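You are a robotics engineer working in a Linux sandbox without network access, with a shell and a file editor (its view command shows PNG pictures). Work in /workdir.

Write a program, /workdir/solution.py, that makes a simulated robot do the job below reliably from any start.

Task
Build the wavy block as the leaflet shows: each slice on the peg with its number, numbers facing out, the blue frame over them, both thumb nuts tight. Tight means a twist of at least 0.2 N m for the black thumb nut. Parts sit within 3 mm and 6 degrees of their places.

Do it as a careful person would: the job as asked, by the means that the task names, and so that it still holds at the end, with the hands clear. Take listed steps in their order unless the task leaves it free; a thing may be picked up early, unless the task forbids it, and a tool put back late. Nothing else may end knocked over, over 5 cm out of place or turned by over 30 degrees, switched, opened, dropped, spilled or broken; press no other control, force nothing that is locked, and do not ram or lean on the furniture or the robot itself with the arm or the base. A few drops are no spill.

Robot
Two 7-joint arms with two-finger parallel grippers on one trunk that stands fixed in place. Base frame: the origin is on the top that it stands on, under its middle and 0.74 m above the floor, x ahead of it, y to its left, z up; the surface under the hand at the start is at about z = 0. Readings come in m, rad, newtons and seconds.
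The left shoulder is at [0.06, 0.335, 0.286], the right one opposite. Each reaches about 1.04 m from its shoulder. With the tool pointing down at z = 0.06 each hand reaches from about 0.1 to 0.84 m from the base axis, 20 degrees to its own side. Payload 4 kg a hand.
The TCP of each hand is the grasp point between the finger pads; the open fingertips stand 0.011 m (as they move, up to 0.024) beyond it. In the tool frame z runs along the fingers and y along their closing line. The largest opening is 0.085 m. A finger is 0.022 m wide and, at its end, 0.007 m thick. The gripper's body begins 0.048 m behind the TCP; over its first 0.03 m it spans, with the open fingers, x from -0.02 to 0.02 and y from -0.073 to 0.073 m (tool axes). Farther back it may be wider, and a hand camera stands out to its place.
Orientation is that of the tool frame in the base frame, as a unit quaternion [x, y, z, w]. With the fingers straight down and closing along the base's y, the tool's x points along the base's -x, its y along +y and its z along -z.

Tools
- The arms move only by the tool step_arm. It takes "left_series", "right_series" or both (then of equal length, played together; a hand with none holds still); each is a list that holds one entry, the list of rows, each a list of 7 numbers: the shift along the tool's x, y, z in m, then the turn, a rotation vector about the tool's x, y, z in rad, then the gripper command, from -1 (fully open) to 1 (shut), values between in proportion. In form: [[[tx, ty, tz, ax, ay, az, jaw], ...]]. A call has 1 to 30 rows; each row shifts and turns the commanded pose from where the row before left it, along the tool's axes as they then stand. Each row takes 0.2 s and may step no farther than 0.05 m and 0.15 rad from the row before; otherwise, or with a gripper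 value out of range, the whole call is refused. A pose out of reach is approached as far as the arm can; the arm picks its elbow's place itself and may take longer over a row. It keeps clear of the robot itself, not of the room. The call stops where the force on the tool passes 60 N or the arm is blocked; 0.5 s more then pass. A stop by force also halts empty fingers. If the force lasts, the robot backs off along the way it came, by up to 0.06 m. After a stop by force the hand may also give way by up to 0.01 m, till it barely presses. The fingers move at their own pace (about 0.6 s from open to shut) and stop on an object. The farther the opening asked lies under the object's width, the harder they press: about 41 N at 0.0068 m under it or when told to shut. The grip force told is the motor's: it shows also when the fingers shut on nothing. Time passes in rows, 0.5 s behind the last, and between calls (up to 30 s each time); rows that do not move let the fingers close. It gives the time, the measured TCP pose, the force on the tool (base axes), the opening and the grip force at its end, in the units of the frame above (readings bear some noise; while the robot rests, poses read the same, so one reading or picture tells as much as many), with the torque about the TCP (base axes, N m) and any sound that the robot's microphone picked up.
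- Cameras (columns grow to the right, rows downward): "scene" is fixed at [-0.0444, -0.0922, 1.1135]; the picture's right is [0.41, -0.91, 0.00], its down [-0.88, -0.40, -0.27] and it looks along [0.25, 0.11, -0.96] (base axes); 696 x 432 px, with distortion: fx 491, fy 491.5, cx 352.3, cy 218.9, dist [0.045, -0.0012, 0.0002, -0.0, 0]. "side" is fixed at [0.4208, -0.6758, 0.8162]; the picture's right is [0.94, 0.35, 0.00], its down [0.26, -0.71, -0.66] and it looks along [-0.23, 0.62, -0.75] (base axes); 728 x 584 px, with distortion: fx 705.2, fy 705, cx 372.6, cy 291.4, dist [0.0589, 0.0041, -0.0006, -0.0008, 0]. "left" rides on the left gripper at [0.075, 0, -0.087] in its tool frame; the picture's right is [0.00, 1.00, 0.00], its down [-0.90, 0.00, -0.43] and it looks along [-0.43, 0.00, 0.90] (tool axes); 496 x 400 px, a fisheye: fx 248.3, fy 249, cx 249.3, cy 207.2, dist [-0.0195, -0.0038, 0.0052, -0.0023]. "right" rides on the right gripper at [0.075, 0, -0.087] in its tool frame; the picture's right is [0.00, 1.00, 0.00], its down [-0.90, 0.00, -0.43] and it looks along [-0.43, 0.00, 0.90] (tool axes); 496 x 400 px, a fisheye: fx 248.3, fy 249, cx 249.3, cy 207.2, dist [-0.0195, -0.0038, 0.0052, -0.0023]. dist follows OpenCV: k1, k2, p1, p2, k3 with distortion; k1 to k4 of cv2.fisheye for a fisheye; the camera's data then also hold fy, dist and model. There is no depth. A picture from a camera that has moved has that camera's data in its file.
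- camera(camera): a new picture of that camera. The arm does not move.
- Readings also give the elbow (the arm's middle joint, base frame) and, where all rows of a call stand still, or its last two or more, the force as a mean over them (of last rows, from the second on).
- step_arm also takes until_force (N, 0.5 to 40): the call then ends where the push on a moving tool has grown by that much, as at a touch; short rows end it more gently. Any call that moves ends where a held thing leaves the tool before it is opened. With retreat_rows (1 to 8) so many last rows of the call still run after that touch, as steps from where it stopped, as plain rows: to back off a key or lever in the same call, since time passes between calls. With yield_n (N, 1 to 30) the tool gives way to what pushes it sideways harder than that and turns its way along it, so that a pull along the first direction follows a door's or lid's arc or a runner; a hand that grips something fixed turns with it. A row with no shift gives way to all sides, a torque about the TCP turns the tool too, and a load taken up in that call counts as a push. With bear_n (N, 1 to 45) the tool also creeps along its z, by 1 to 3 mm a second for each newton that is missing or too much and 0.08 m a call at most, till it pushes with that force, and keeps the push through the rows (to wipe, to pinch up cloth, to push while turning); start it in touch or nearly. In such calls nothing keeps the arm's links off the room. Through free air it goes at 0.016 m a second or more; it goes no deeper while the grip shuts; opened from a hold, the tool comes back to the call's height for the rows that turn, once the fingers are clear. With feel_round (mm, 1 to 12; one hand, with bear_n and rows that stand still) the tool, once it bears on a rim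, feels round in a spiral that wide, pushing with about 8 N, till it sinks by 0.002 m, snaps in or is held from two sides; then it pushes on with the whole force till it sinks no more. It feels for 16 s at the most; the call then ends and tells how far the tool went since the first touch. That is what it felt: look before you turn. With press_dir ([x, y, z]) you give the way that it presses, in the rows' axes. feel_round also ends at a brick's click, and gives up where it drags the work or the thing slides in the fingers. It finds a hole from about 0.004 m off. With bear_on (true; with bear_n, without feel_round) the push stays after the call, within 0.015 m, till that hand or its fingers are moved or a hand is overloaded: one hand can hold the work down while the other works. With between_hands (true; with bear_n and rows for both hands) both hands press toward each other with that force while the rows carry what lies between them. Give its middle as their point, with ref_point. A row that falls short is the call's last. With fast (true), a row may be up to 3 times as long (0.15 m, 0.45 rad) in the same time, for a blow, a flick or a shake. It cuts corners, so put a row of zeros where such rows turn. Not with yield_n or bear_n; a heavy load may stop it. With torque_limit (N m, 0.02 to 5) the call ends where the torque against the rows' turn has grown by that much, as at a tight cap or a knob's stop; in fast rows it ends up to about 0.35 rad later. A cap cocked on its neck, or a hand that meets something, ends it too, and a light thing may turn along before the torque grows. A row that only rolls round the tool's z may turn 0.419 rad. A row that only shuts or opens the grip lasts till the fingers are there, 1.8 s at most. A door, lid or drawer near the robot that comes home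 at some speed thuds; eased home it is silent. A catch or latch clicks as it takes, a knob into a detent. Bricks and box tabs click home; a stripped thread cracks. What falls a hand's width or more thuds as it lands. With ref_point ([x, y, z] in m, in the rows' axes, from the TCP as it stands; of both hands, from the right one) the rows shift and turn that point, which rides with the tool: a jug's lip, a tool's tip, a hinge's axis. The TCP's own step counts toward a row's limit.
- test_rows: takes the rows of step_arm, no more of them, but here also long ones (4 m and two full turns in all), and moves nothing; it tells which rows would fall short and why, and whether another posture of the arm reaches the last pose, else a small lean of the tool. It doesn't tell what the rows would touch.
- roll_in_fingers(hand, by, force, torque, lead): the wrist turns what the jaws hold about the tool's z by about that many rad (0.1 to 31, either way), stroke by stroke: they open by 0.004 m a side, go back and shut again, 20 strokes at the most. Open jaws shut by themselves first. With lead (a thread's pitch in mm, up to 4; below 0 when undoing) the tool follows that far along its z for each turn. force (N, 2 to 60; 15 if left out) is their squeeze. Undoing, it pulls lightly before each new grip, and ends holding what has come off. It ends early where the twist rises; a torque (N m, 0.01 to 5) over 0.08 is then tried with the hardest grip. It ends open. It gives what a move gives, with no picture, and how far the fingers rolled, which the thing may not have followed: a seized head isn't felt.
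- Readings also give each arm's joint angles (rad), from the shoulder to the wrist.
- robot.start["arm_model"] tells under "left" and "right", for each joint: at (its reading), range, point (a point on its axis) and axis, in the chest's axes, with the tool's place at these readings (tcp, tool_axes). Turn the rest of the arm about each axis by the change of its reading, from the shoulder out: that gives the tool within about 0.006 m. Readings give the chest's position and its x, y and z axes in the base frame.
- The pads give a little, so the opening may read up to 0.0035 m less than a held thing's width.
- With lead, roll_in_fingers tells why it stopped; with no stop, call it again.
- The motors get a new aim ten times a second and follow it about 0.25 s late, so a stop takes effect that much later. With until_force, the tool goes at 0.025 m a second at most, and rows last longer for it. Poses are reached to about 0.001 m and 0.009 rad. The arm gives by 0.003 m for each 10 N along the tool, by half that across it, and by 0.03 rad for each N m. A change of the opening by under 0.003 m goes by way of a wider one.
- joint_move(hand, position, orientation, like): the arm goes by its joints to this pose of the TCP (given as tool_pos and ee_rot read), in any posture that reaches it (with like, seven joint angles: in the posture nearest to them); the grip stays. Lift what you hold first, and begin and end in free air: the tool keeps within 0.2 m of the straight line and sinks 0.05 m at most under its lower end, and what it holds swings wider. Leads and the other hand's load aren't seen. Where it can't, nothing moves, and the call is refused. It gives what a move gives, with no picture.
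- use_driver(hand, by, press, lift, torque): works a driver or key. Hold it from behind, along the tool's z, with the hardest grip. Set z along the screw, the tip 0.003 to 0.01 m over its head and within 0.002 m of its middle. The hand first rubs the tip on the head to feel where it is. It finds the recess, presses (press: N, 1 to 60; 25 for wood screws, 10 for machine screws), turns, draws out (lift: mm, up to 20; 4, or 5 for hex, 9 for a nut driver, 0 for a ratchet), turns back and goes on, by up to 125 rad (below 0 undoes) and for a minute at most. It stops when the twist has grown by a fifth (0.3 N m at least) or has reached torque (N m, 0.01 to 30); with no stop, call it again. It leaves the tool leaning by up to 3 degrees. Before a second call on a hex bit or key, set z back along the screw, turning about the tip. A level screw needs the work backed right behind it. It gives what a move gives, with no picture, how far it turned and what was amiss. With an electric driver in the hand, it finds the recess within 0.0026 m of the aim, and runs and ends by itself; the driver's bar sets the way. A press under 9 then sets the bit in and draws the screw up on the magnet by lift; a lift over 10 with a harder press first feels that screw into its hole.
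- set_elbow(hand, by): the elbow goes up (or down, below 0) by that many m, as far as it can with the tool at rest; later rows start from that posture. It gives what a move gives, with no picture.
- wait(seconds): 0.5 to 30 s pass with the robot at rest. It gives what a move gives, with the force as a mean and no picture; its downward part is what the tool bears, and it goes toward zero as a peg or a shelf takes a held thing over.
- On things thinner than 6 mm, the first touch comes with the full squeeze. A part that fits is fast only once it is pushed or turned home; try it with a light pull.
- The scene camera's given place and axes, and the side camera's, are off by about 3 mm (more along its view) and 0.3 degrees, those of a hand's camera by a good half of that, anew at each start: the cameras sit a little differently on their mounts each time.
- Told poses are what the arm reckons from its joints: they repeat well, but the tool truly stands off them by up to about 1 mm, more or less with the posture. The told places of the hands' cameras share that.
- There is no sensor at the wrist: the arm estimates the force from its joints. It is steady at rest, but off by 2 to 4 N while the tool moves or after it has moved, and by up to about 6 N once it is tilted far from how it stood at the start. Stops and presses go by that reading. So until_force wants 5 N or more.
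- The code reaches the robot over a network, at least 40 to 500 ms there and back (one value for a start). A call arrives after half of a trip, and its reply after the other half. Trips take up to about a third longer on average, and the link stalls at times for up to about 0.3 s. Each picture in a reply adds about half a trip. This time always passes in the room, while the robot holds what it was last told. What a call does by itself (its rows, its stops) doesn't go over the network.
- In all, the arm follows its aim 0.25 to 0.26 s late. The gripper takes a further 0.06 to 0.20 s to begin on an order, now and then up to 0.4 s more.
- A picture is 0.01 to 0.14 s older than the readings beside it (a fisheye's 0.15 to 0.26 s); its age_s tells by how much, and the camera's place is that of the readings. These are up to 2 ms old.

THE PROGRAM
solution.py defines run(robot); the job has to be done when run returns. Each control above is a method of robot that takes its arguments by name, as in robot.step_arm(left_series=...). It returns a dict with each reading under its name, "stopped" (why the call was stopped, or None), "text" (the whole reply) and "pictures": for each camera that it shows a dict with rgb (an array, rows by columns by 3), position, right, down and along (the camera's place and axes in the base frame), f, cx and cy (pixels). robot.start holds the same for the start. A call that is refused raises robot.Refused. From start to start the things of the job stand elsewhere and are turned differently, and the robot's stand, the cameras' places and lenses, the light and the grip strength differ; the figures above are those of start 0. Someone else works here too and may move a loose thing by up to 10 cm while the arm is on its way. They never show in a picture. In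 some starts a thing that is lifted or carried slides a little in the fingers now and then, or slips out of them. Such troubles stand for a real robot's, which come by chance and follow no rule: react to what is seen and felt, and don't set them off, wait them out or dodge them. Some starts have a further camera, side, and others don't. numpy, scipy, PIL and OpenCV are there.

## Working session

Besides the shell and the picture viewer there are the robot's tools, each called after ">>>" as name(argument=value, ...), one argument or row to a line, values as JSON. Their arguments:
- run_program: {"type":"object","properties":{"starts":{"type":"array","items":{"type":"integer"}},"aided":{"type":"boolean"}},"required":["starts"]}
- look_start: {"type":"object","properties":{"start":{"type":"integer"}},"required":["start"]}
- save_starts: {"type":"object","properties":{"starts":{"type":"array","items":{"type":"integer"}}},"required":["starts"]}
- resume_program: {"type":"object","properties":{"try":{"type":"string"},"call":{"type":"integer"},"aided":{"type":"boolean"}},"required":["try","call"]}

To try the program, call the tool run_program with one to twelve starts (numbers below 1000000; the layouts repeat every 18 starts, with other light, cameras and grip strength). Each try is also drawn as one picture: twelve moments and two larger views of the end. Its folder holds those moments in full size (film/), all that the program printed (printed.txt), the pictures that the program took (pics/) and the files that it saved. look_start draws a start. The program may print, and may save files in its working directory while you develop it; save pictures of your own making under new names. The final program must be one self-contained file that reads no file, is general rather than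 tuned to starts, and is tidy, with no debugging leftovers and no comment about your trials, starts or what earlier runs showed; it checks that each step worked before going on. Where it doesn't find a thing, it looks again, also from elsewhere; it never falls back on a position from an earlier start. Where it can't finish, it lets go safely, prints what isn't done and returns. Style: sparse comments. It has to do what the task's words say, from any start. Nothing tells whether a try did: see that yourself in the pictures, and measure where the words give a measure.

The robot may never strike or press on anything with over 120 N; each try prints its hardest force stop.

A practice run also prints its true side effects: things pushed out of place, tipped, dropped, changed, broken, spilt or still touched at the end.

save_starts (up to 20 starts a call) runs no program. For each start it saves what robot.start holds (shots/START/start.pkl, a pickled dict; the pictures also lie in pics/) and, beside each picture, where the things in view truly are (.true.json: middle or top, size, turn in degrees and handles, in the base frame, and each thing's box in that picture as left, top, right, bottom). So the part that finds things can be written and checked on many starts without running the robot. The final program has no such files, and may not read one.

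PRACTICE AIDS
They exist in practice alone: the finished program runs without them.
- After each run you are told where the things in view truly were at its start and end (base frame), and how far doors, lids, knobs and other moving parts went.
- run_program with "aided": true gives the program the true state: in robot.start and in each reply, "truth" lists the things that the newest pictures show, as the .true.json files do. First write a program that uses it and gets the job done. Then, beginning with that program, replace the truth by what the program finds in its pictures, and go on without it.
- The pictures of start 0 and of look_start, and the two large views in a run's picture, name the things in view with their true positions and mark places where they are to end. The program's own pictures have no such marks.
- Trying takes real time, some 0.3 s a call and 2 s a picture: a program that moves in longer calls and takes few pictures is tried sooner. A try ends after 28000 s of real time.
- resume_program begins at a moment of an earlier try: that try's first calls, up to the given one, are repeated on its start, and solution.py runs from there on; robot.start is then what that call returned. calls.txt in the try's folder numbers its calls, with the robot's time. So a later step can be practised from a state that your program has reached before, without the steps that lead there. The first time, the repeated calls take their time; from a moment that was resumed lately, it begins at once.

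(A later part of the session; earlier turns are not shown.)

View /workdir/v/m0.png

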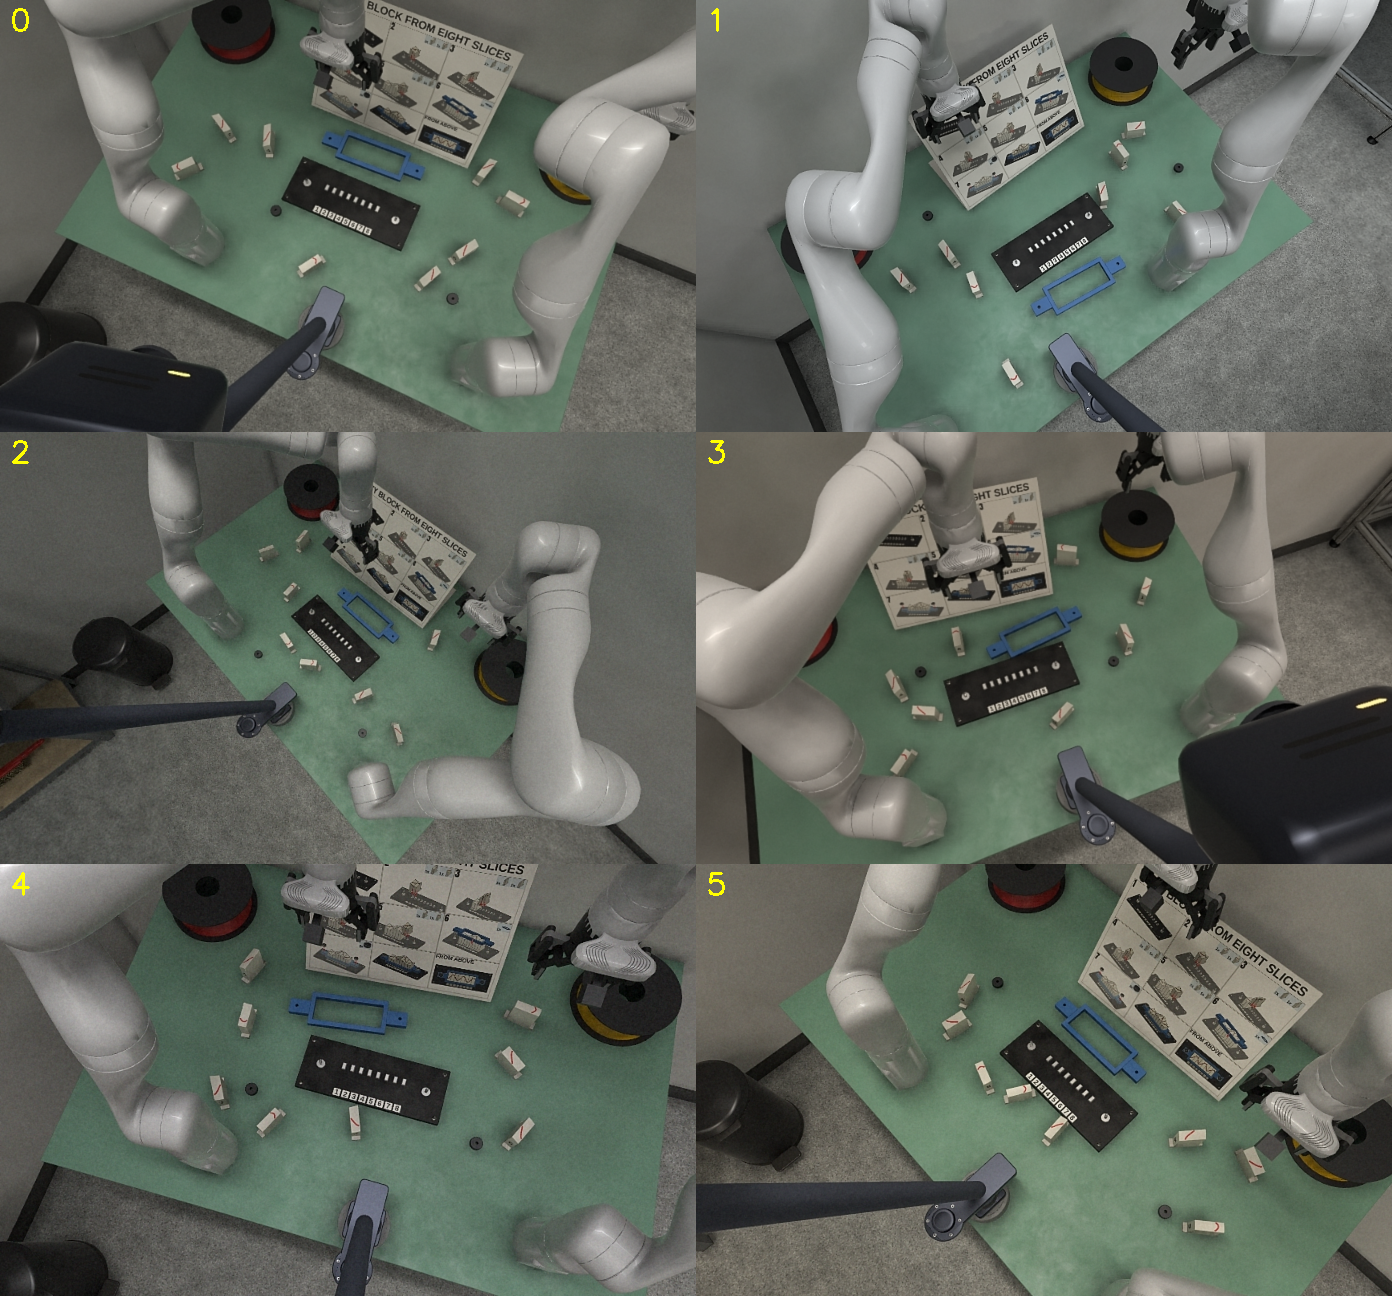

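View /workdir/v/m1.png

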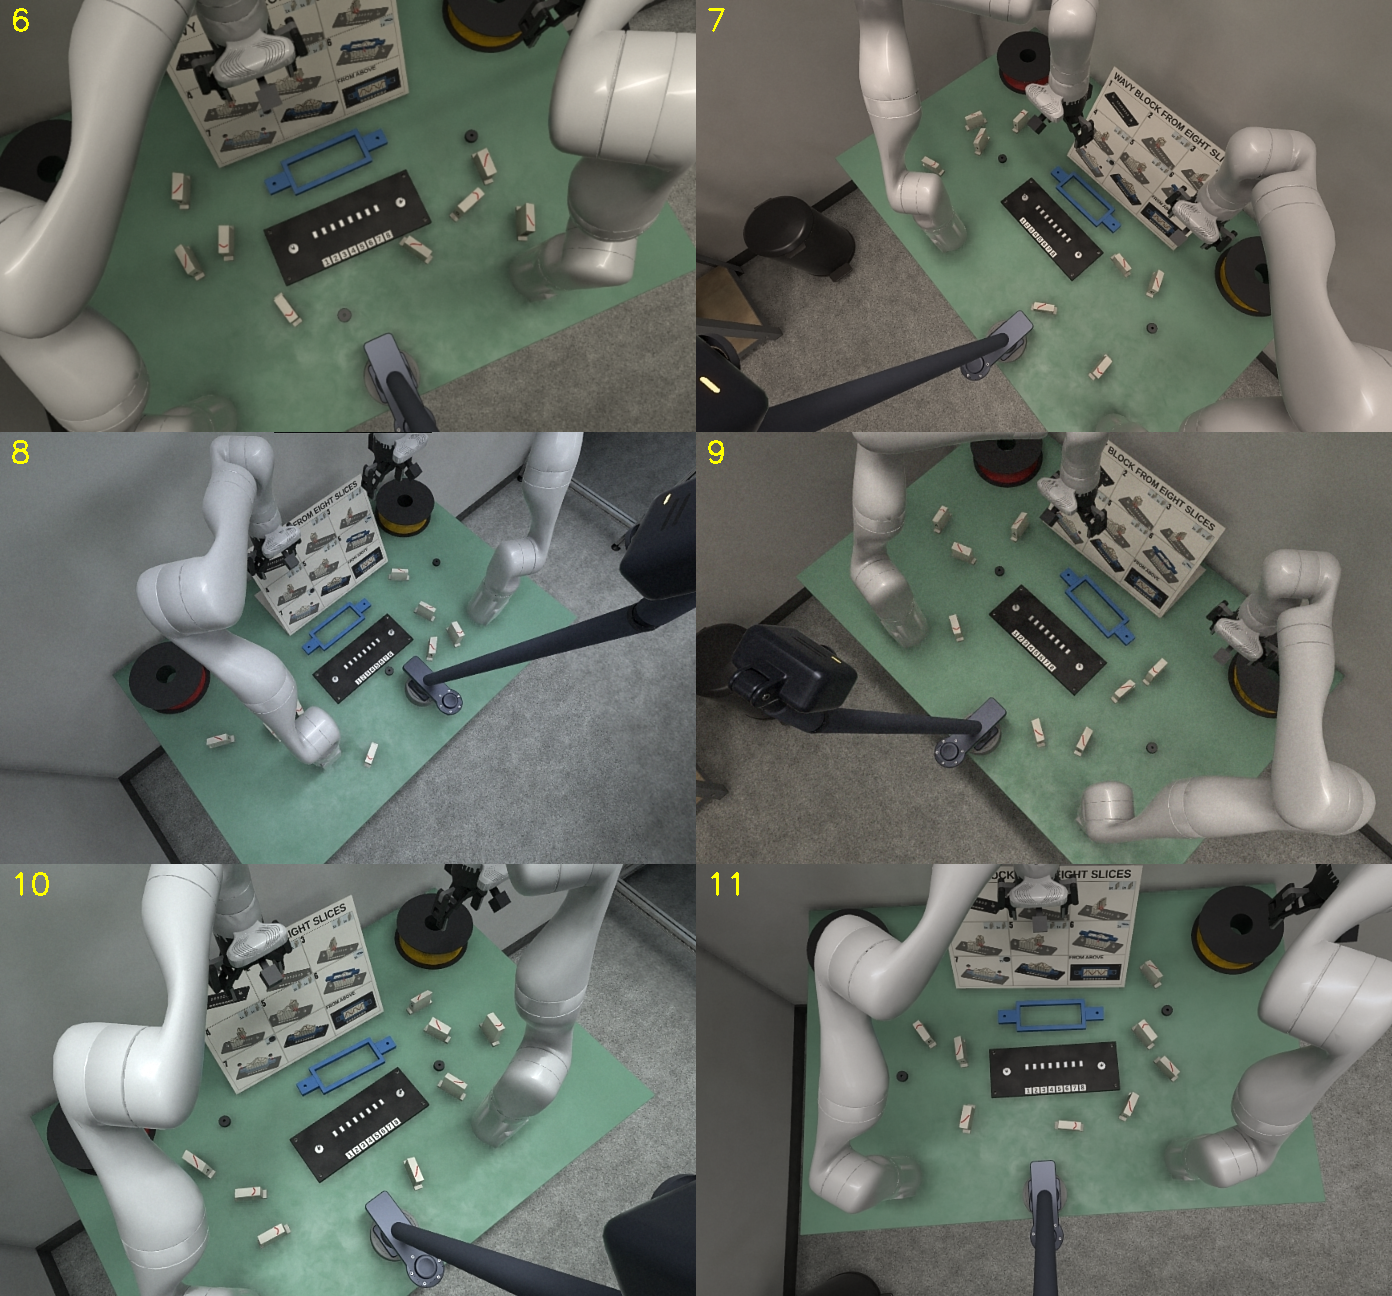

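View /workdir/v/m2.png

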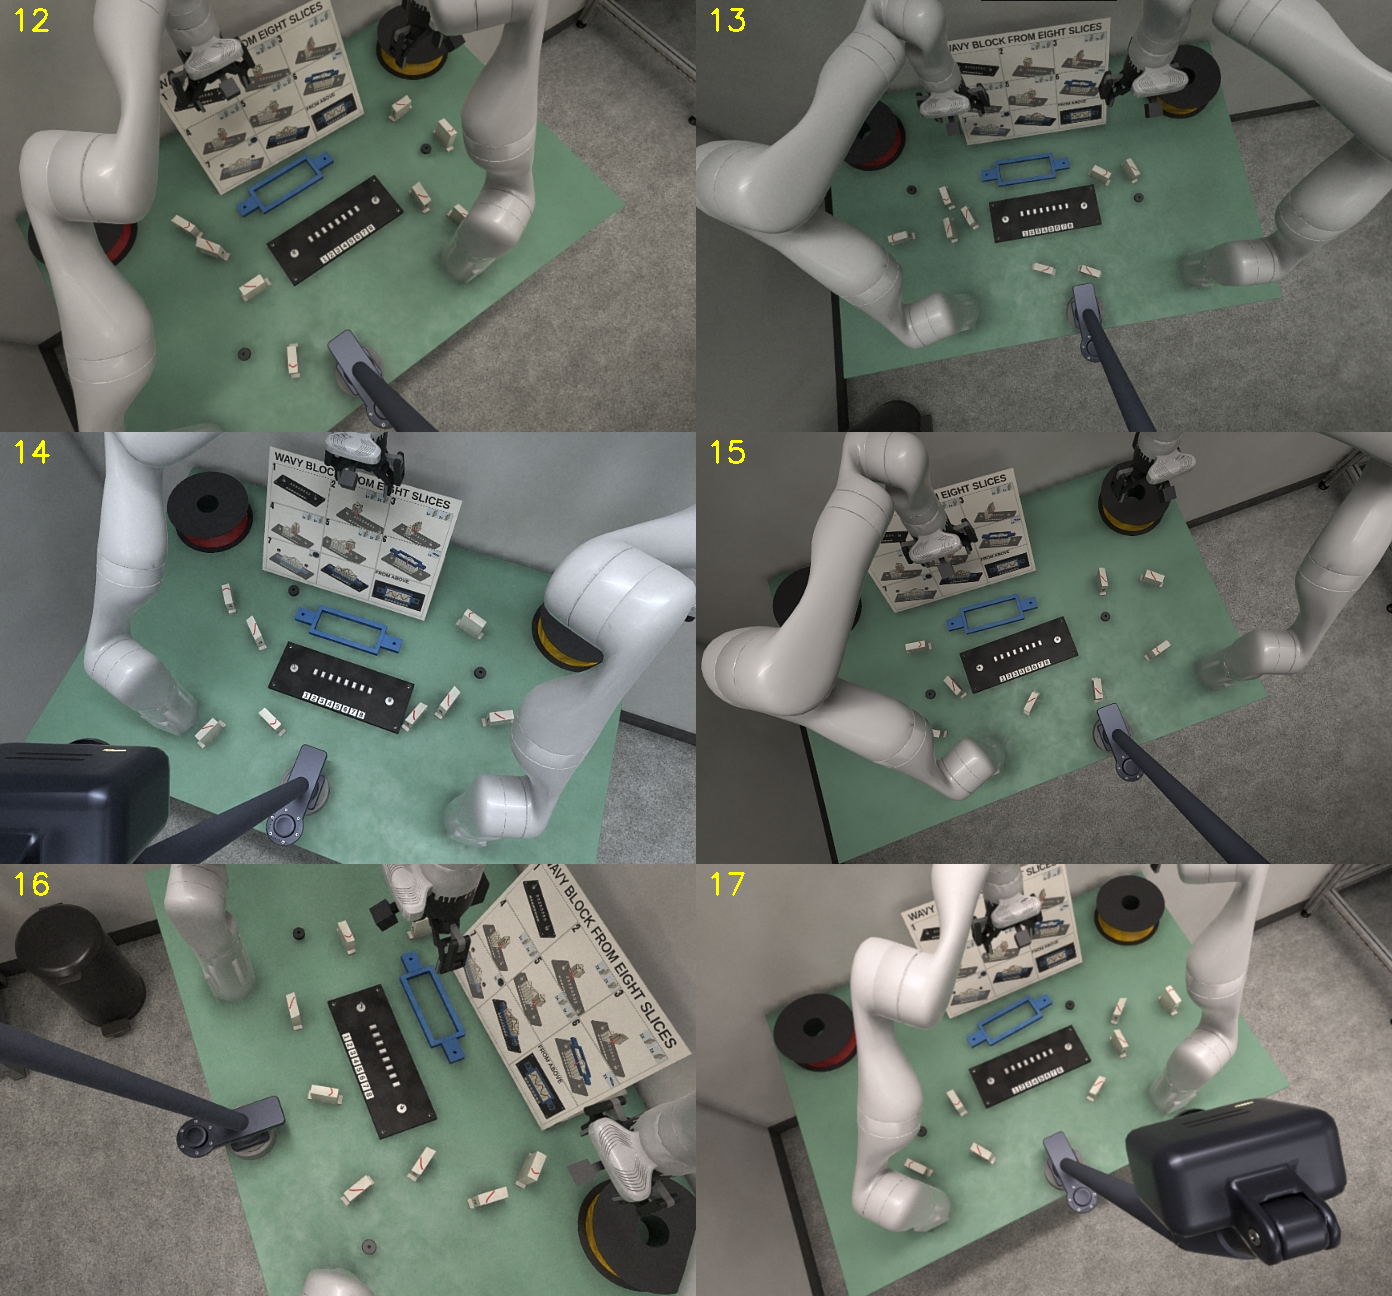

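```bash
cd /workdir; cat > lib0.py <<'EOF'
import numpy as np, cv2, pickle
from scipy.spatial.transform import Rotation as Rot

def down(yaw):
    c, s = np.cos(yaw), np.sin(yaw)
    return np.array([[c, -s, 0], [s, c, 0], [0, 0, 1]]) @ np.diag([-1., 1, -1])

class Bot:
    def __init__(s, robot):
        s.r = robot; s.last = robot.start
        s.cmd = {h: s.pose(h) for h in ('left', 'right')}
        s.jaw = {'left': -1., 'right': -1.}
        s.n = 0
    def pose(s, h):
        return np.array(s.last[h + '_tool_pos']), Rot.from_quat(s.last[h + '_ee_rot']).as_matrix()
    def rows(s, h, p, R, jaw, step=0.04, turn=0.14):
        p0, R0 = s.cmd[h]
        w = Rot.from_matrix(R0.T @ R).as_rotvec()
        n = max(1, int(np.ceil(max(np.linalg.norm(p - p0) / step, np.linalg.norm(w) / turn))))
        out = []; Rc = R0
        for i in range(n):
            out.append([*(Rc.T @ (p - p0) / n), *(w / n), jaw])
            Rc = Rc @ Rot.from_rotvec(w / n).as_matrix()
        return [[float(x) for x in r] for r in out]
    def go(s, h, p, R=None, jaw=None, step=0.04, **kw):
        p = np.array(p, float)
        R = s.cmd[h][1] if R is None else R
        if jaw is not None: s.jaw[h] = jaw
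        rows = s.rows(h, p, R, s.jaw[h], step)
        for i in range(0, len(rows), 30):
            s.last = s.r.step_arm(**{h + '_series': [rows[i:i + 30]]}, **kw)
            if s.last['stopped']: break
        s.cmd[h] = (p, R) if not s.last['stopped'] else s.pose(h)
        print(h, 'go', p.round(4), '->', s.last[h + '_tool_pos'], s.last[h + '_ee_rot'], s.last[h + '_joint angles'], s.last[h+'_ft_force'], s.last[h+'_gripper_width'], s.last['stopped'], list(s.last.get('pictures', {})))
        return s.last
    def snap(s, h, name):
        r = s.r.camera(camera=h)
        pickle.dump(r, open(name + '.pkl', 'wb'))
        return r

def look_pose(target, az, el, dist):
    # camera looks at target from azimuth az (where it stands), elevation el
    a = -np.array([np.cos(el) * np.cos(az), np.cos(el) * np.sin(az), np.sin(el)])
    right = np.array([np.sin(az), -np.cos(az), 0.])
    dn = np.cross(a, right)
    Cw = np.c_[right, dn, a]
    Ct = np.c_[[0, 1, 0], [-0.9025, 0, -0.4307], [-0.4307, 0, 0.9025]]
    R = Cw @ Ct.T
    R = Rot.from_matrix(R).as_matrix()
    return np.array(target) - a * dist - R @ np.array([0.075, 0, -0.087]), R
EOF
cat lib0.py > solution.py; cat >> solution.py <<'EOF'

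def run(robot):
    b = Bot(robot)
    r = b.go('left', [0.38, 0.14, 0.28], down(0))
    print(r['text']); print(r.keys())
    for i, y in enumerate([0.18, 0.05, -0.08]):
        for j, (x, z) in enumerate([(0.40, 0.25), (0.37, 0.17)]):
            R = down(0) @ Rot.from_rotvec([0, -0.35, 0]).as_matrix()
            b.go('left', [x+0.08, y, z], R)
            b.snap('left', f'leaf_{i}_{j}')
    b.go('left', [0.38, 0.05, 0.2], down(0))
    for i, (x, y, z) in enumerate([(0.30, 0.05, 0.12), (0.28, 0.05, 0.06), (0.28, 0.13, 0.06), (0.39, 0.06, 0.08), (0.39, 0.15, 0.05)]):
        b.go('left', [x, y, z], down(0))
        b.snap('left', f'plate_{i}')
EOF
```

```text
(no output)
```

>>> run_program(
  starts=[0],
  aided=true,
)

```text
start 0: the program ran to its end; ended at 19 s after 24 calls; force stops 0; side effects: none; picture: runs/002_start0/film.png
truly, at the start (base frame, m): block slice middle [0.488, -0.202, 0.026], turned 75.0 degrees; block slice middle [0.113, 0.08, 0.022], turned -122.0 degrees; block slice middle [0.194, -0.174, 0.029], turned 64.0 degrees; block slice middle [0.347, 0.303, 0.034], turned -67.0 degrees; block slice middle [0.435, -0.287, 0.035], turned 168.0 degrees; block slice middle [0.281, -0.225, 0.034], turned -123.0 degrees; block slice middle [0.334, 0.42, 0.029], turned -28.0 degrees; block slice middle [0.202, 0.449, 0.027], turned 51.0 degrees; blue clamp frame middle [0.423, 0.06, 0.007], turned -88.0 degrees; black thumb nut middle [0.199, 0.213, 0.008], turned -46.0 degrees; black thumb nut middle [0.176, -0.241, 0.008], turned -80.0 degrees; leaflet middle [0.583, 0.048, 0.133], turned -90.0 degrees; filament spool middle [0.605, -0.41, 0.033], turned 90.0 degrees
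truly, at the end (base frame, m): block slice middle [0.488, -0.202, 0.026], turned 75.0 degrees; block slice middle [0.113, 0.08, 0.022], turned -122.0 degrees; block slice middle [0.194, -0.174, 0.029], turned 64.0 degrees; block slice middle [0.347, 0.303, 0.034], turned -67.0 degrees; block slice middle [0.435, -0.287, 0.035], turned 168.0 degrees; block slice middle [0.281, -0.225, 0.034], turned -123.0 degrees; block slice middle [0.334, 0.42, 0.029], turned -28.0 degrees; block slice middle [0.202, 0.449, 0.027], turned 51.0 degrees; blue clamp frame middle [0.423, 0.06, 0.007], turned -88.0 degrees; black thumb nut middle [0.199, 0.213, 0.008], turned -46.0 degrees; black thumb nut middle [0.176, -0.241, 0.008], turned -80.0 degrees; leaflet middle [0.583, 0.048, 0.133], turned -90.0 degrees; filament spool middle [0.605, -0.41, 0.033], turned 90.0 degrees; filament spool middle [0.605, 0.53, 0.033], turned 90.0 degrees
5.76]
chest position: [-0.0001, 0.0001, 0.2857]
chest axes: [[1.0, 0.0, 0.0], [0.0, 1.0, 0.0], [0.0, 0.0, 1.0]]
dict_keys(['stopped', 'text', 'time_s', 'left_tool_pos', 'left_ee_rot', 'left_ft_force', 'left_moment', 'left_gripper_width', 'left_grasp_force', 'left_joint angles', 'left_elbow', 'right_tool_pos', 'right_ee_rot', 'right_ft_force', 'right_moment', 'right_gripper_width', 'right_grasp_force', 'right_joint angles', 'right_elbow', "left joints allow a turn about the tool's z of", 'chest position', 'chest axes', 'truth', 'pictures'])
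left go [0.48 0.18 0.25] -> [0.4799, 0.1798, 0.25] [-0.001, 0.985, 0.0, 0.17] [0.044, 0.22, -0.476, 1.897, 0.375, 0.777, 2.41] [0.1, -0.2, 0.2] 0.0851 None []
left go [0.45 0.18 0.17] -> [0.4492, 0.18, 0.1698] [-0.001, 0.985, 0.0, 0.172] [0.166, 0.29, -0.387, 2.124, 0.592, 0.517, 2.131] [1.2, -0.7, 0.4] 0.0851 None []
left go [0.48 0.05 0.25] -> [0.4797, 0.049, 0.2498] [0.0, 0.985, 0.001, 0.172] [0.387, 0.386, -0.469, 1.681, 0.531, 0.934, 2.053] [1.4, 0.5, 1.0] 0.0851 None []
left go [0.45 0.05 0.17] -> [0.45, 0.0496, 0.1699] [-0.001, 0.985, 0.0, 0.173] [0.483, 0.445, -0.4, 1.888, 0.677, 0.712, 1.819] [0.3, -0.6, -0.6] 0.0851 None []
left go [ 0.48 -0.08  0.25] -> [0.4799, -0.0808, 0.2495] [-0.001, 0.985, 0.001, 0.17] [0.67, 0.595, -0.424, 1.337, 0.585, 1.127, 1.909] [-0.2, -0.2, -0.1] 0.0851 None []
left go [ 0.45 -0.08  0.17] -> [0.4494, -0.0806, 0.1707] [-0.001, 0.985, 0.0, 0.173] [0.73, 0.634, -0.38, 1.543, 0.67, 0.922, 1.724] [-0.2, -0.2, -1.6] 0.0851 None []
left go [0.38 0.05 0.2 ] -> [0.3795, 0.0496, 0.2005] [0.003, 1.0, -0.001, 0.002] [0.291, 0.457, -0.609, 1.728, 0.297, 1.047, 2.147] [1.0, 0.2, 0.3] 0.0851 None []
left go [0.3  0.05 0.12] -> [0.2996, 0.0493, 0.1199] [0.003, 1.0, 0.002, 0.0] [0.443, 0.483, -0.569, 2.021, 0.382, 0.744, 1.899] [0.9, -0.2, 0.4] 0.0851 None []
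left go [0.28 0.05 0.06] -> [0.2799, 0.0498, 0.0601] [0.003, 1.0, 0.001, -0.001] [0.581, 0.581, -0.44, 2.122, 0.476, 0.536, 1.773] [1.6, -0.8, 1.1] 0.0851 None []
left go [0.28 0.13 0.06] -> [0.2794, 0.13, 0.0599] [0.002, 1.0, -0.001, -0.001] [0.396, 0.506, -0.442, 2.311, 0.529, 0.419, 1.869] [0.7, -0.8, 0.3] 0.0851 None []
left go [0.39 0.06 0.08] -> [0.3899, 0.0594, 0.0804] [0.003, 1.0, 0.002, -0.003] [0.342, 0.654, -0.504, 1.871, 0.45, 0.737, 2.047] [1.5, -0.5, 0.5] 0.0851 None []
left go [0.39 0.15 0.05] -> [0.3896, 0.1499, 0.0498] [0.003, 1.0, 0.0, -0.001] [0.162, 0.641, -0.468, 2.068, 0.538, 0.553, 2.131] [1.0, -0.2, 1.1] 0.0851 None []
```

```bash
cd /workdir; ls runs/002_start0 runs/002_start0/*/ | head -80; head -c 2500 runs/002_start0/printed.txt; cat runs/002_start0/calls.txt | head; python3 -c "
import pickle,cv2,numpy as np,glob
fs=sorted(glob.glob('runs/002_start0/**/leaf_*.pkl',recursive=True))
print(fs)
ims=[pickle.load(open(f,'rb'))['pictures']['left']['rgb'][::-1,::-1,::-1] for f in fs]
cv2.imwrite('v/a.png',np.vstack([np.hstack(ims[0::2]),np.hstack(ims[1::2])]))
fs=sorted(glob.glob('runs/002_start0/**/plate_*.pkl',recursive=True))
ims=[pickle.load(open(f,'rb'))['pictures']['left']['rgb'][::-1,::-1,::-1] for f in fs]
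cv2.imwrite('v/b.png',np.vstack([np.hstack(ims[0:3]),np.hstack(ims[2:5])]))
"
```

```text
runs/002_start0:
calls.txt
film
film.png
leaf_0_0.pkl
leaf_0_1.pkl
leaf_1_0.pkl
leaf_1_1.pkl
leaf_2_0.pkl
leaf_2_1.pkl
pics
plate_0.pkl
plate_1.pkl
plate_2.pkl
plate_3.pkl
plate_4.pkl
printed.txt
solution.py

runs/002_start0/film/:
00_0s.png
01_0s.png
02_6s.png
03_6s.png
04_6s.png
05_12s.png
06_12s.png
07_17s.png
08_17s.png
09_17s.png
10_19s.png
11_19s.png

runs/002_start0/pics/:
000_left.json
000_left.png
000_right.json
000_right.png
000_scene.json
000_scene.png
000_side.json
000_side.png
003_left.json
003_left.png
005_left.json
005_left.png
008_left.json
008_left.png
010_left.json
010_left.png
012_left.json
012_left.png
014_left.json
014_left.png
018_left.json
018_left.png
020_left.json
020_left.png
022_left.json
022_left.png
025_left.json
025_left.png
027_left.json
027_left.png
left go [0.38 0.14 0.28] -> [0.3795, 0.1394, 0.2797] [-0.001, 1.0, 0.0, 0.002] [0.08, 0.227, -0.56, 1.731, 0.129, 1.216, 2.466] [1.0, -0.7, 1.3] 0.0851 None []
time_s: 1.0
left_tool_pos: [0.3795, 0.1394, 0.2797]
left_ee_rot: [-0.001, 1.0, 0.0, 0.002]
left_ft_force: [1.0, -0.7, 1.3]
left_moment: [0.27, 0.27, -0.06]
left_gripper_width: 0.0851
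left_grasp_force: 0.0
left_joint angles: [0.08, 0.227, -0.56, 1.731, 0.129, 1.216, 2.466]
left_elbow: [0.1511, 0.3291, 0.697]
right_tool_pos: [0.535, -0.3733, 0.2919]
right_ee_rot: [-0.001, 1.0, -0.001, -0.001]
right_ft_force: [0.3, -1.7, -1.4]
right_moment: [0.23, 0.11, 0.25]
right_gripper_width: 0.0851
right_grasp_force: 0.0
right_joint angles: [0.478, 0.525, 0.955, 1.398, -0.424, 1.433, -2.672]
right_elbow: [0.2549, -0.2381, 0.6468]
left joints allow a turn about the tool's z of: [1.571, -5.76]
chest position: [-0.0001, 0.0001, 0.2857]
chest axes: [[1.0, 0.0, 0.0], [0.0, 1.0, 0.0], [0.0, 0.0, 1.0]]
dict_keys(['stopped', 'text', 'time_s', 'left_tool_pos', 'left_ee_rot', 'left_ft_force', 'left_moment', 'left_gripper_width', 'left_grasp_force', 'left_joint angles', 'left_elbow', 'right_tool_pos', 'right_ee_rot', 'right_ft_force', 'right_moment', 'right_gripper_width', 'right_grasp_force', 'right_joint angles', 'right_elbow', "left joints allow a turn about the tool's z of", 'chest position', 'chest axes', 'truth', 'pictures'])
left go [0.48 0.18 0.25] -> [0.4799, 0.1798, 0.25] [-0.001, 0.985, 0.0, 0.17] [0.044, 0.22, -0.476, 1.897, 0.375, 0.777, 2.41] [0.1, -0.2, 0.2] 0.0851 None []
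left go [0.45 0.18 0.17] -> [0.4492, 0.18, 0.1698] [-0.001, 0.985, 0.0, 0.172] [0.166, 0.29, -0.387, 2.124, 0.592, 0.517, 2.131] [1.2, -0.7, 0.4] 0.0851 None []
left go [0.48 0.05 0.25] -> [0.4797, 0.049, 0.2498] [0.0, 0.985, 0.001, 0.172] [0.387, 0.386, -0.469, 1.681, 0.531, 0.934, 2.053] [1.4, 0.5, 1.0] 0.0851 None []
left go [0.45 0.05 0.17] -> [0.45, 0.0496, 0.1699] [-0.001, 0.985, 0.0, 0.173] [0.483, 0.445, -0.4, 1.888, 0.677, 0.712, 1.819] [0.3, -0.6, -0.6] 0.0851 None []
left go [ 0.48 -0.08  0.25] -> [0.4799, -0.0808, 0.2495] [-0.001, 0.985, 0.001, 0.17] [0.67, 0.595, -0.424, 1.337, 0.585, 1.127, 1.909] [-0.2, -0.2, -0.1] 0.0851 None []
left go [ 0.45 -0.08  0.17] -> [0.4494, -0.0806, 0.1707] [-0.001, 0.985, 0.0, 0.173] [0.73, 0.634, -0.38, 1.543, 0.67, 0.922, 1.724] [-0.2, -0.2, -1.6] 0.0851 None []
left go [0.38 0.05 0.2 ] -> [0.3795, 0.0496, 0.2005] [0.003, 1.0, -0.001, 0.002] [0.291, 0.457, -0.609, 1.728, 0.297, 1.047, 2.147] [1.1 1.0 s step_arm
2 2.3 s step_arm
3 2.4 s camera
4 3.9 s step_arm
5 4.0 s camera
6 5.7 s step_arm
7 5.8 s camera
8 7.1 s step_arm
9 7.2 s camera
10 8.7 s step_arm
['runs/002_start0/leaf_0_0.pkl', 'runs/002_start0/leaf_0_1.pkl', 'runs/002_start0/leaf_1_0.pkl', 'runs/002_start0/leaf_1_1.pkl', 'runs/002_start0/leaf_2_0.pkl', 'runs/002_start0/leaf_2_1.pkl']
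```

View /workdir/v/a.png

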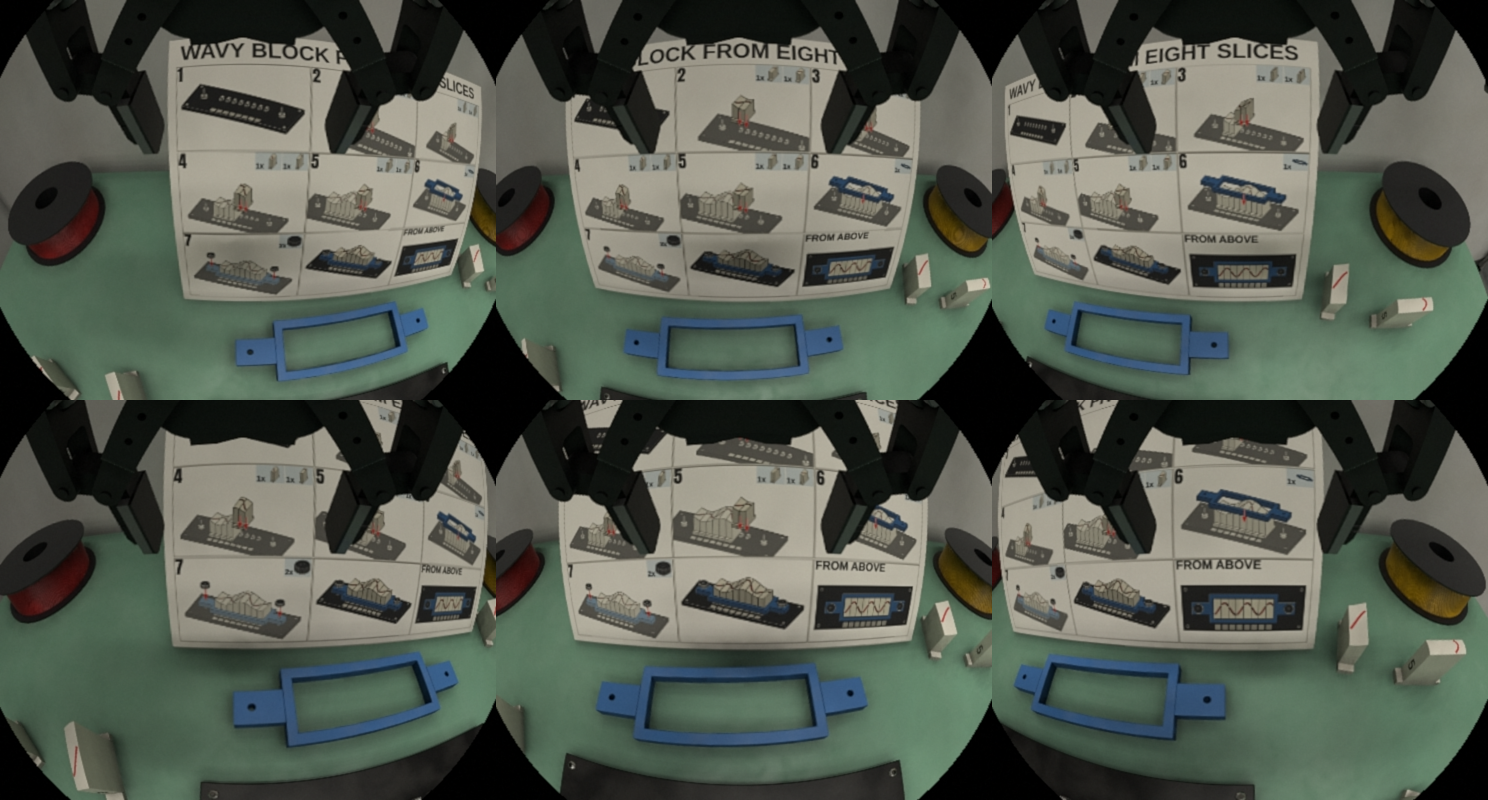

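View /workdir/v/b.png

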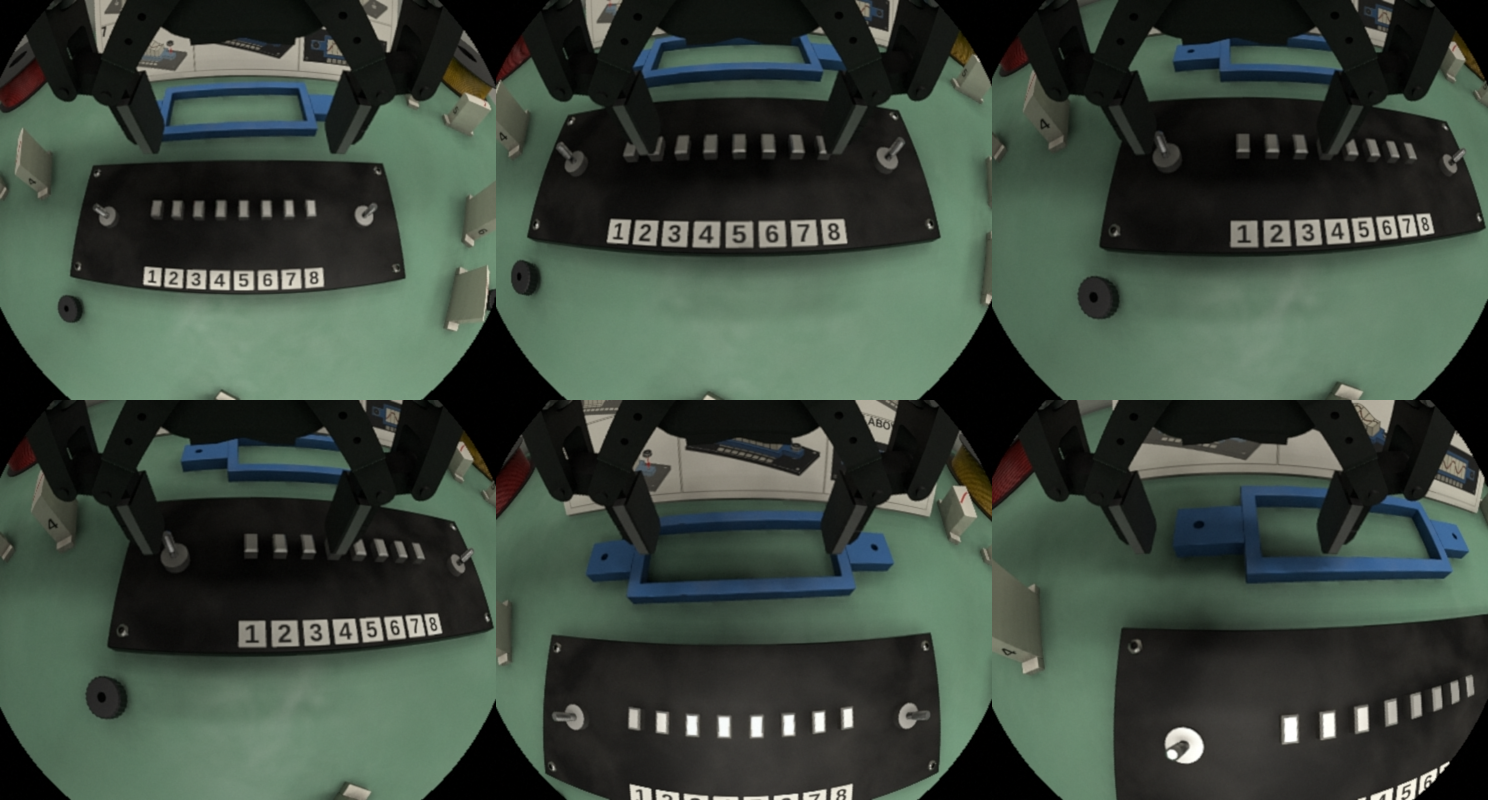

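View /workdir/runs/002_start0/film.png

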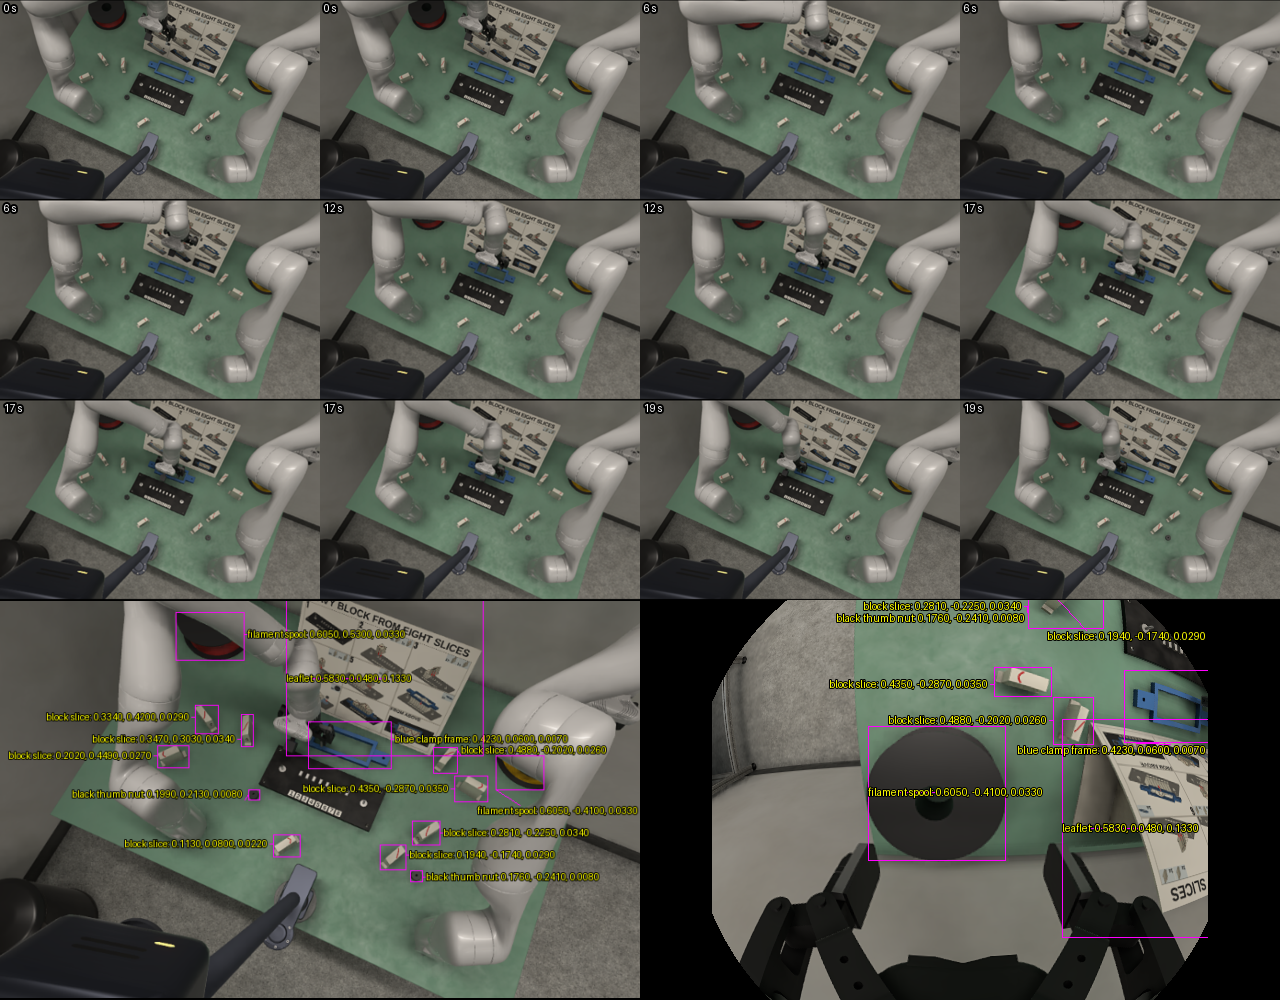

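```bash
cd /workdir; cat lib0.py > solution.py; cat >> solution.py <<'EOF'

def run(robot):
    b = Bot(robot)
    T = robot.start['truth']
    T = T['things'] if isinstance(T, dict) else T
    print(robot.start['truth'])
    b.go('right', [0.40, -0.37, 0.29], down(0))
    b.go('left', [0.38, 0.14, 0.28], down(0))
    # leaflet close
    for i, y in enumerate([0.18, 0.05, -0.08]):
        R = down(0) @ Rot.from_rotvec([0, -0.35, 0]).as_matrix()
        b.go('left', [0.45, y, 0.2], R)
        b.go('left', [0.485, y, 0.085], R)
        b.snap('left', f'leaf_{i}_0')
        b.go('left', [0.45, y, 0.2], R)
        b.go('left', [0.53, y, 0.16], R)
        b.snap('left', f'leaf_{i}_1')
        b.go('left', [0.45, y, 0.2], R)
    b.go('left', [0.33, 0.06, 0.2], down(0))
    k = 0
    for yaw in [0, 1.2, 2.2, 3.14, 4.2]:
        b.go('left', [0.29, 0.05, 0.14], down(yaw))
        b.snap('left', f'plate_{k}'); k += 1
        for y in [0.15, 0.05, -0.05]:
            b.go('left', [0.29, y, 0.085], down(yaw))
            b.snap('left', f'plate_{k}'); k += 1
    b.go('left', [0.29, 0.05, 0.14], down(2.2))
    b.go('left', [0.29, 0.05, 0.14], down(0))
    for y in [0.17, 0.06, -0.05]:
        b.go('left', [0.42, y, 0.14], down(0))
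        b.go('left', [0.41, y, 0.05], down(0))
        b.snap('left', f'frame_{k}'); k += 1
        b.go('left', [0.38, y, 0.07], down(0) @ Rot.from_rotvec([0, -0.5, 0]).as_matrix())
        b.snap('left', f'frame_{k}'); k += 1
        b.go('left', [0.42, y, 0.14], down(0))
    for y in [0.15, 0.05]:
        b.go('left', [0.26, y, 0.14], down(0))
        b.go('left', [0.26, y, 0.06], down(0) @ Rot.from_rotvec([0, -0.6, 0]).as_matrix())
        b.snap('left', f'plate_{k}'); k += 1
        b.go('left', [0.26, y, 0.14], down(0))
    b.go('left', [0.2, 0.213, 0.14], down(0))
    b.go('left', [0.21, 0.213, 0.03], down(0))
    b.snap('left', f'nut_0')
    b.go('left', [0.25, 0.213, 0.04], down(0))
    b.snap('left', f'nut_1')
    b.go('left', [0.22, 0.213, 0.035], down(0) @ Rot.from_rotvec([0, -0.5, 0]).as_matrix())
    b.snap('left', f'nut_2')
    b.go('left', [0.25, 0.213, 0.2], down(0))
EOF
```

```text
(no output)
```

>>> run_program(
  starts=[0],
  aided=true,
)

```text
start 0: the program ran to its end; ended at 114 s after 100 calls; force stops 0; side effects: none; picture: runs/003_start0/film.png
truly, at the start (base frame, m): block slice middle [0.488, -0.202, 0.026], turned 75.0 degrees; block slice middle [0.113, 0.08, 0.022], turned -122.0 degrees; block slice middle [0.194, -0.174, 0.029], turned 64.0 degrees; block slice middle [0.347, 0.303, 0.034], turned -67.0 degrees; block slice middle [0.435, -0.287, 0.035], turned 168.0 degrees; block slice middle [0.281, -0.225, 0.034], turned -123.0 degrees; block slice middle [0.334, 0.42, 0.029], turned -28.0 degrees; block slice middle [0.202, 0.449, 0.027], turned 51.0 degrees; blue clamp frame middle [0.423, 0.06, 0.007], turned -88.0 degrees; black thumb nut middle [0.199, 0.213, 0.008], turned -46.0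 degrees; black thumb nut middle [0.176, -0.241, 0.008], turned -80.0 degrees; leaflet middle [0.583, 0.048, 0.133], turned -90.0 degrees; filament spool middle [0.605, -0.41, 0.033], turned 90.0 degrees
truly, at the end (base frame, m): block slice middle [0.488, -0.202, 0.026], turned 75.0 degrees; block slice middle [0.113, 0.08, 0.022], turned -122.0 degrees; block slice middle [0.194, -0.174, 0.029], turned 64.0 degrees; block slice middle [0.347, 0.303, 0.034], turned -67.0 degrees; block slice middle [0.435, -0.287, 0.035], turned 168.0 degrees; block slice middle [0.281, -0.225, 0.034], turned -123.0 degrees; block slice middle [0.334, 0.42, 0.029], turned -28.0 degrees; block slice middle [0.202, 0.449, 0.027], turned 51.0 degrees; blue clamp frame middle [0.423, 0.06, 0.007], turned -88.0 degrees; black thumb nut middle [0.199, 0.213, 0.008], turned -46.0 degrees; black thumb nut middle [0.176, -0.241, 0.008], turned -80.0 degrees; leaflet middle [0.583, 0.048, 0.133], turned -90.0 degrees; filament spool middle [0.605, -0.41, 0.033], turned 90.0 degrees
1.2, 0.7, 1.2] 0.0851 None []
left go [ 0.42 -0.05  0.14] -> [0.4197, -0.0515, 0.1416] [0.003, 1.0, 0.003, 0.0] [0.215, 1.126, -1.408, 1.438, 1.107, 1.489, 1.552] [0.1, 0.3, 1.1] 0.0851 None []
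left go [ 0.41 -0.05  0.05] -> [0.4093, -0.0511, 0.0517] [0.004, 1.0, 0.001, 0.001] [0.222, 1.239, -1.316, 1.555, 1.227, 1.337, 1.454] [1.1, 0.4, 1.3] 0.0851 None []
left go [ 0.38 -0.05  0.07] -> [0.38, -0.0518, 0.0718] [0.001, 0.969, 0.001, 0.248] [0.475, 1.051, -1.138, 1.923, 1.583, 1.351, 0.817] [0.1, -1.1, -0.7] 0.0851 None []
left go [ 0.42 -0.05  0.14] -> [0.4194, -0.051, 0.1416] [0.002, 1.0, -0.002, 0.0] [0.206, 1.124, -1.412, 1.449, 1.107, 1.478, 1.548] [1.5, -0.5, 0.4] 0.0851 None []
left go [0.26 0.15 0.14] -> [0.2601, 0.1497, 0.142] [0.002, 1.0, -0.001, 0.0] [-0.255, 0.932, -1.705, 2.272, 0.99, 1.262, 1.175] [0.7, -0.7, 1.2] 0.0851 None []
left go [0.26 0.15 0.06] -> [0.2598, 0.1489, 0.0991] [0.001, 0.988, 0.001, 0.157] [0.108, 0.848, -1.496, 2.529, 1.354, 1.218, 0.572] [0.7, -0.4, -0.1] 0.0851 None []
left go [0.26 0.15 0.14] -> [0.2829, 0.1485, 0.1764] [0.001, 0.99, -0.002, -0.138] [-0.305, 1.173, -1.812, 1.986, 0.84, 1.564, 1.4] [0.3, -0.9, 1.5] 0.0851 None []
left go [0.26 0.05 0.14] -> [0.2827, 0.0487, 0.1762] [0.0, 0.99, 0.003, -0.14] [-0.024, 1.164, -1.702, 1.794, 0.871, 1.541, 1.34] [1.5, 0.8, 1.3] 0.0851 None []
left go [0.26 0.05 0.06] -> [0.2603, 0.0492, 0.0991] [0.0, 0.987, 0.003, 0.158] [0.356, 0.915, -1.375, 2.26, 1.333, 1.292, 0.632] [0.4, -1.0, 0.1] 0.0851 None []
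left go [0.26 0.05 0.14] -> [0.2825, 0.0486, 0.1754] [0.003, 0.99, 0.002, -0.141] [-0.03, 1.14, -1.672, 1.792, 0.85, 1.513, 1.37] [1.4, 1.4, 2.0] 0.0851 None []
left go [0.2   0.213 0.14 ] -> [0.2251, 0.2124, 0.1922] [0.002, 0.99, -0.001, -0.139] [-0.487, 1.112, -1.958, 2.185, 0.707, 1.529, 1.351] [-0.2, -0.9, 1.1] 0.0851 None []
left go [0.21  0.213 0.03 ] -> [0.204, 0.2116, 0.0841] [0.002, 0.99, 0.002, -0.139] [-0.387, 1.253, -1.693, 2.4, 1.004, 1.309, 1.192] [0.1, 0.7, 2.5] 0.0851 None []
left go [0.25  0.213 0.04 ] -> [0.2449, 0.2114, 0.083] [0.002, 0.99, 0.002, -0.139] [-0.433, 1.285, -1.669, 2.288, 1.018, 1.386, 1.335] [0.3, -0.1, 1.6] 0.0851 None []
left go [0.22  0.213 0.035] -> [0.2287, 0.2111, 0.0859] [0.002, 1.0, 0.002, 0.0] [-0.33, 0.852, -1.515, 2.531, 1.14, 0.976, 1.101] [1.1, -0.2, 0.5] 0.0851 None []
left go [0.25  0.213 0.2  ] -> [0.3345, 0.2106, 0.216] [0.001, 0.969, 0.0, -0.248] [-0.471, 1.086, -1.62, 1.702, 0.609, 1.714, 1.874] [1.1, 0.7, 1.9] 0.0851 None []
```

```bash
cd /workdir; ls runs; cat > mont.py <<'EOF'
import pickle,cv2,numpy as np,glob,sys,re
def load(f):
    if f.endswith('.png'): return cv2.imread(f)
    r=pickle.load(open(f,'rb'))
    p=list(r['pictures'].values())[0] if 'pictures' in r else r
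    return p['rgb'][:,:,::-1]
def nat(s): return [int(t) if t.isdigit() else t for t in re.split(r'(\d+)',s)]
def mont(ims,cols,out,scale=1,labels=None):
    ims=[cv2.resize(np.ascontiguousarray(i),None,fx=scale,fy=scale,interpolation=cv2.INTER_CUBIC if scale>=1 else cv2.INTER_AREA) for i in ims]
    h=max(i.shape[0] for i in ims); w=max(i.shape[1] for i in ims)
    ims=[cv2.copyMakeBorder(i,0,h-i.shape[0],0,w-i.shape[1],cv2.BORDER_CONSTANT) for i in ims]
    if labels:
        for i,l in zip(ims,labels): cv2.putText(i,str(l),(3,14),0,0.45,(0,255,255),1)
    while len(ims)%cols: ims.append(np.zeros_like(ims[0]))
    cv2.imwrite(out,np.vstack([np.hstack(ims[i:i+cols]) for i in range(0,len(ims),cols)]))
if __name__=='__main__':
    out,cols,scale,flip=sys.argv[1],int(sys.argv[2]),float(sys.argv[3]),int(sys.argv[4])
    fs=[f for a in sys.argv[5:] for f in sorted(glob.glob(a),key=nat)]
    ims=[load(f) for f in fs]
    if flip: ims=[i[::-1,::-1] for i in ims]
    ims=[(255*(i/255.)**0.75).astype(np.uint8) for i in ims]
    mont(ims,cols,out,scale,[f.split('/')[-1][:-4] for f in fs])
EOF
R=$(ls -d runs/* | tail -1); python3 mont.py v/a.png 3 1.2 1 "$R/leaf_*"; python3 mont.py v/b.png 4 1 1 "$R/frame_*" "$R/plate_26*" "$R/plate_27*" "$R/nut*"
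```

```text
002_start0
003_start0
```

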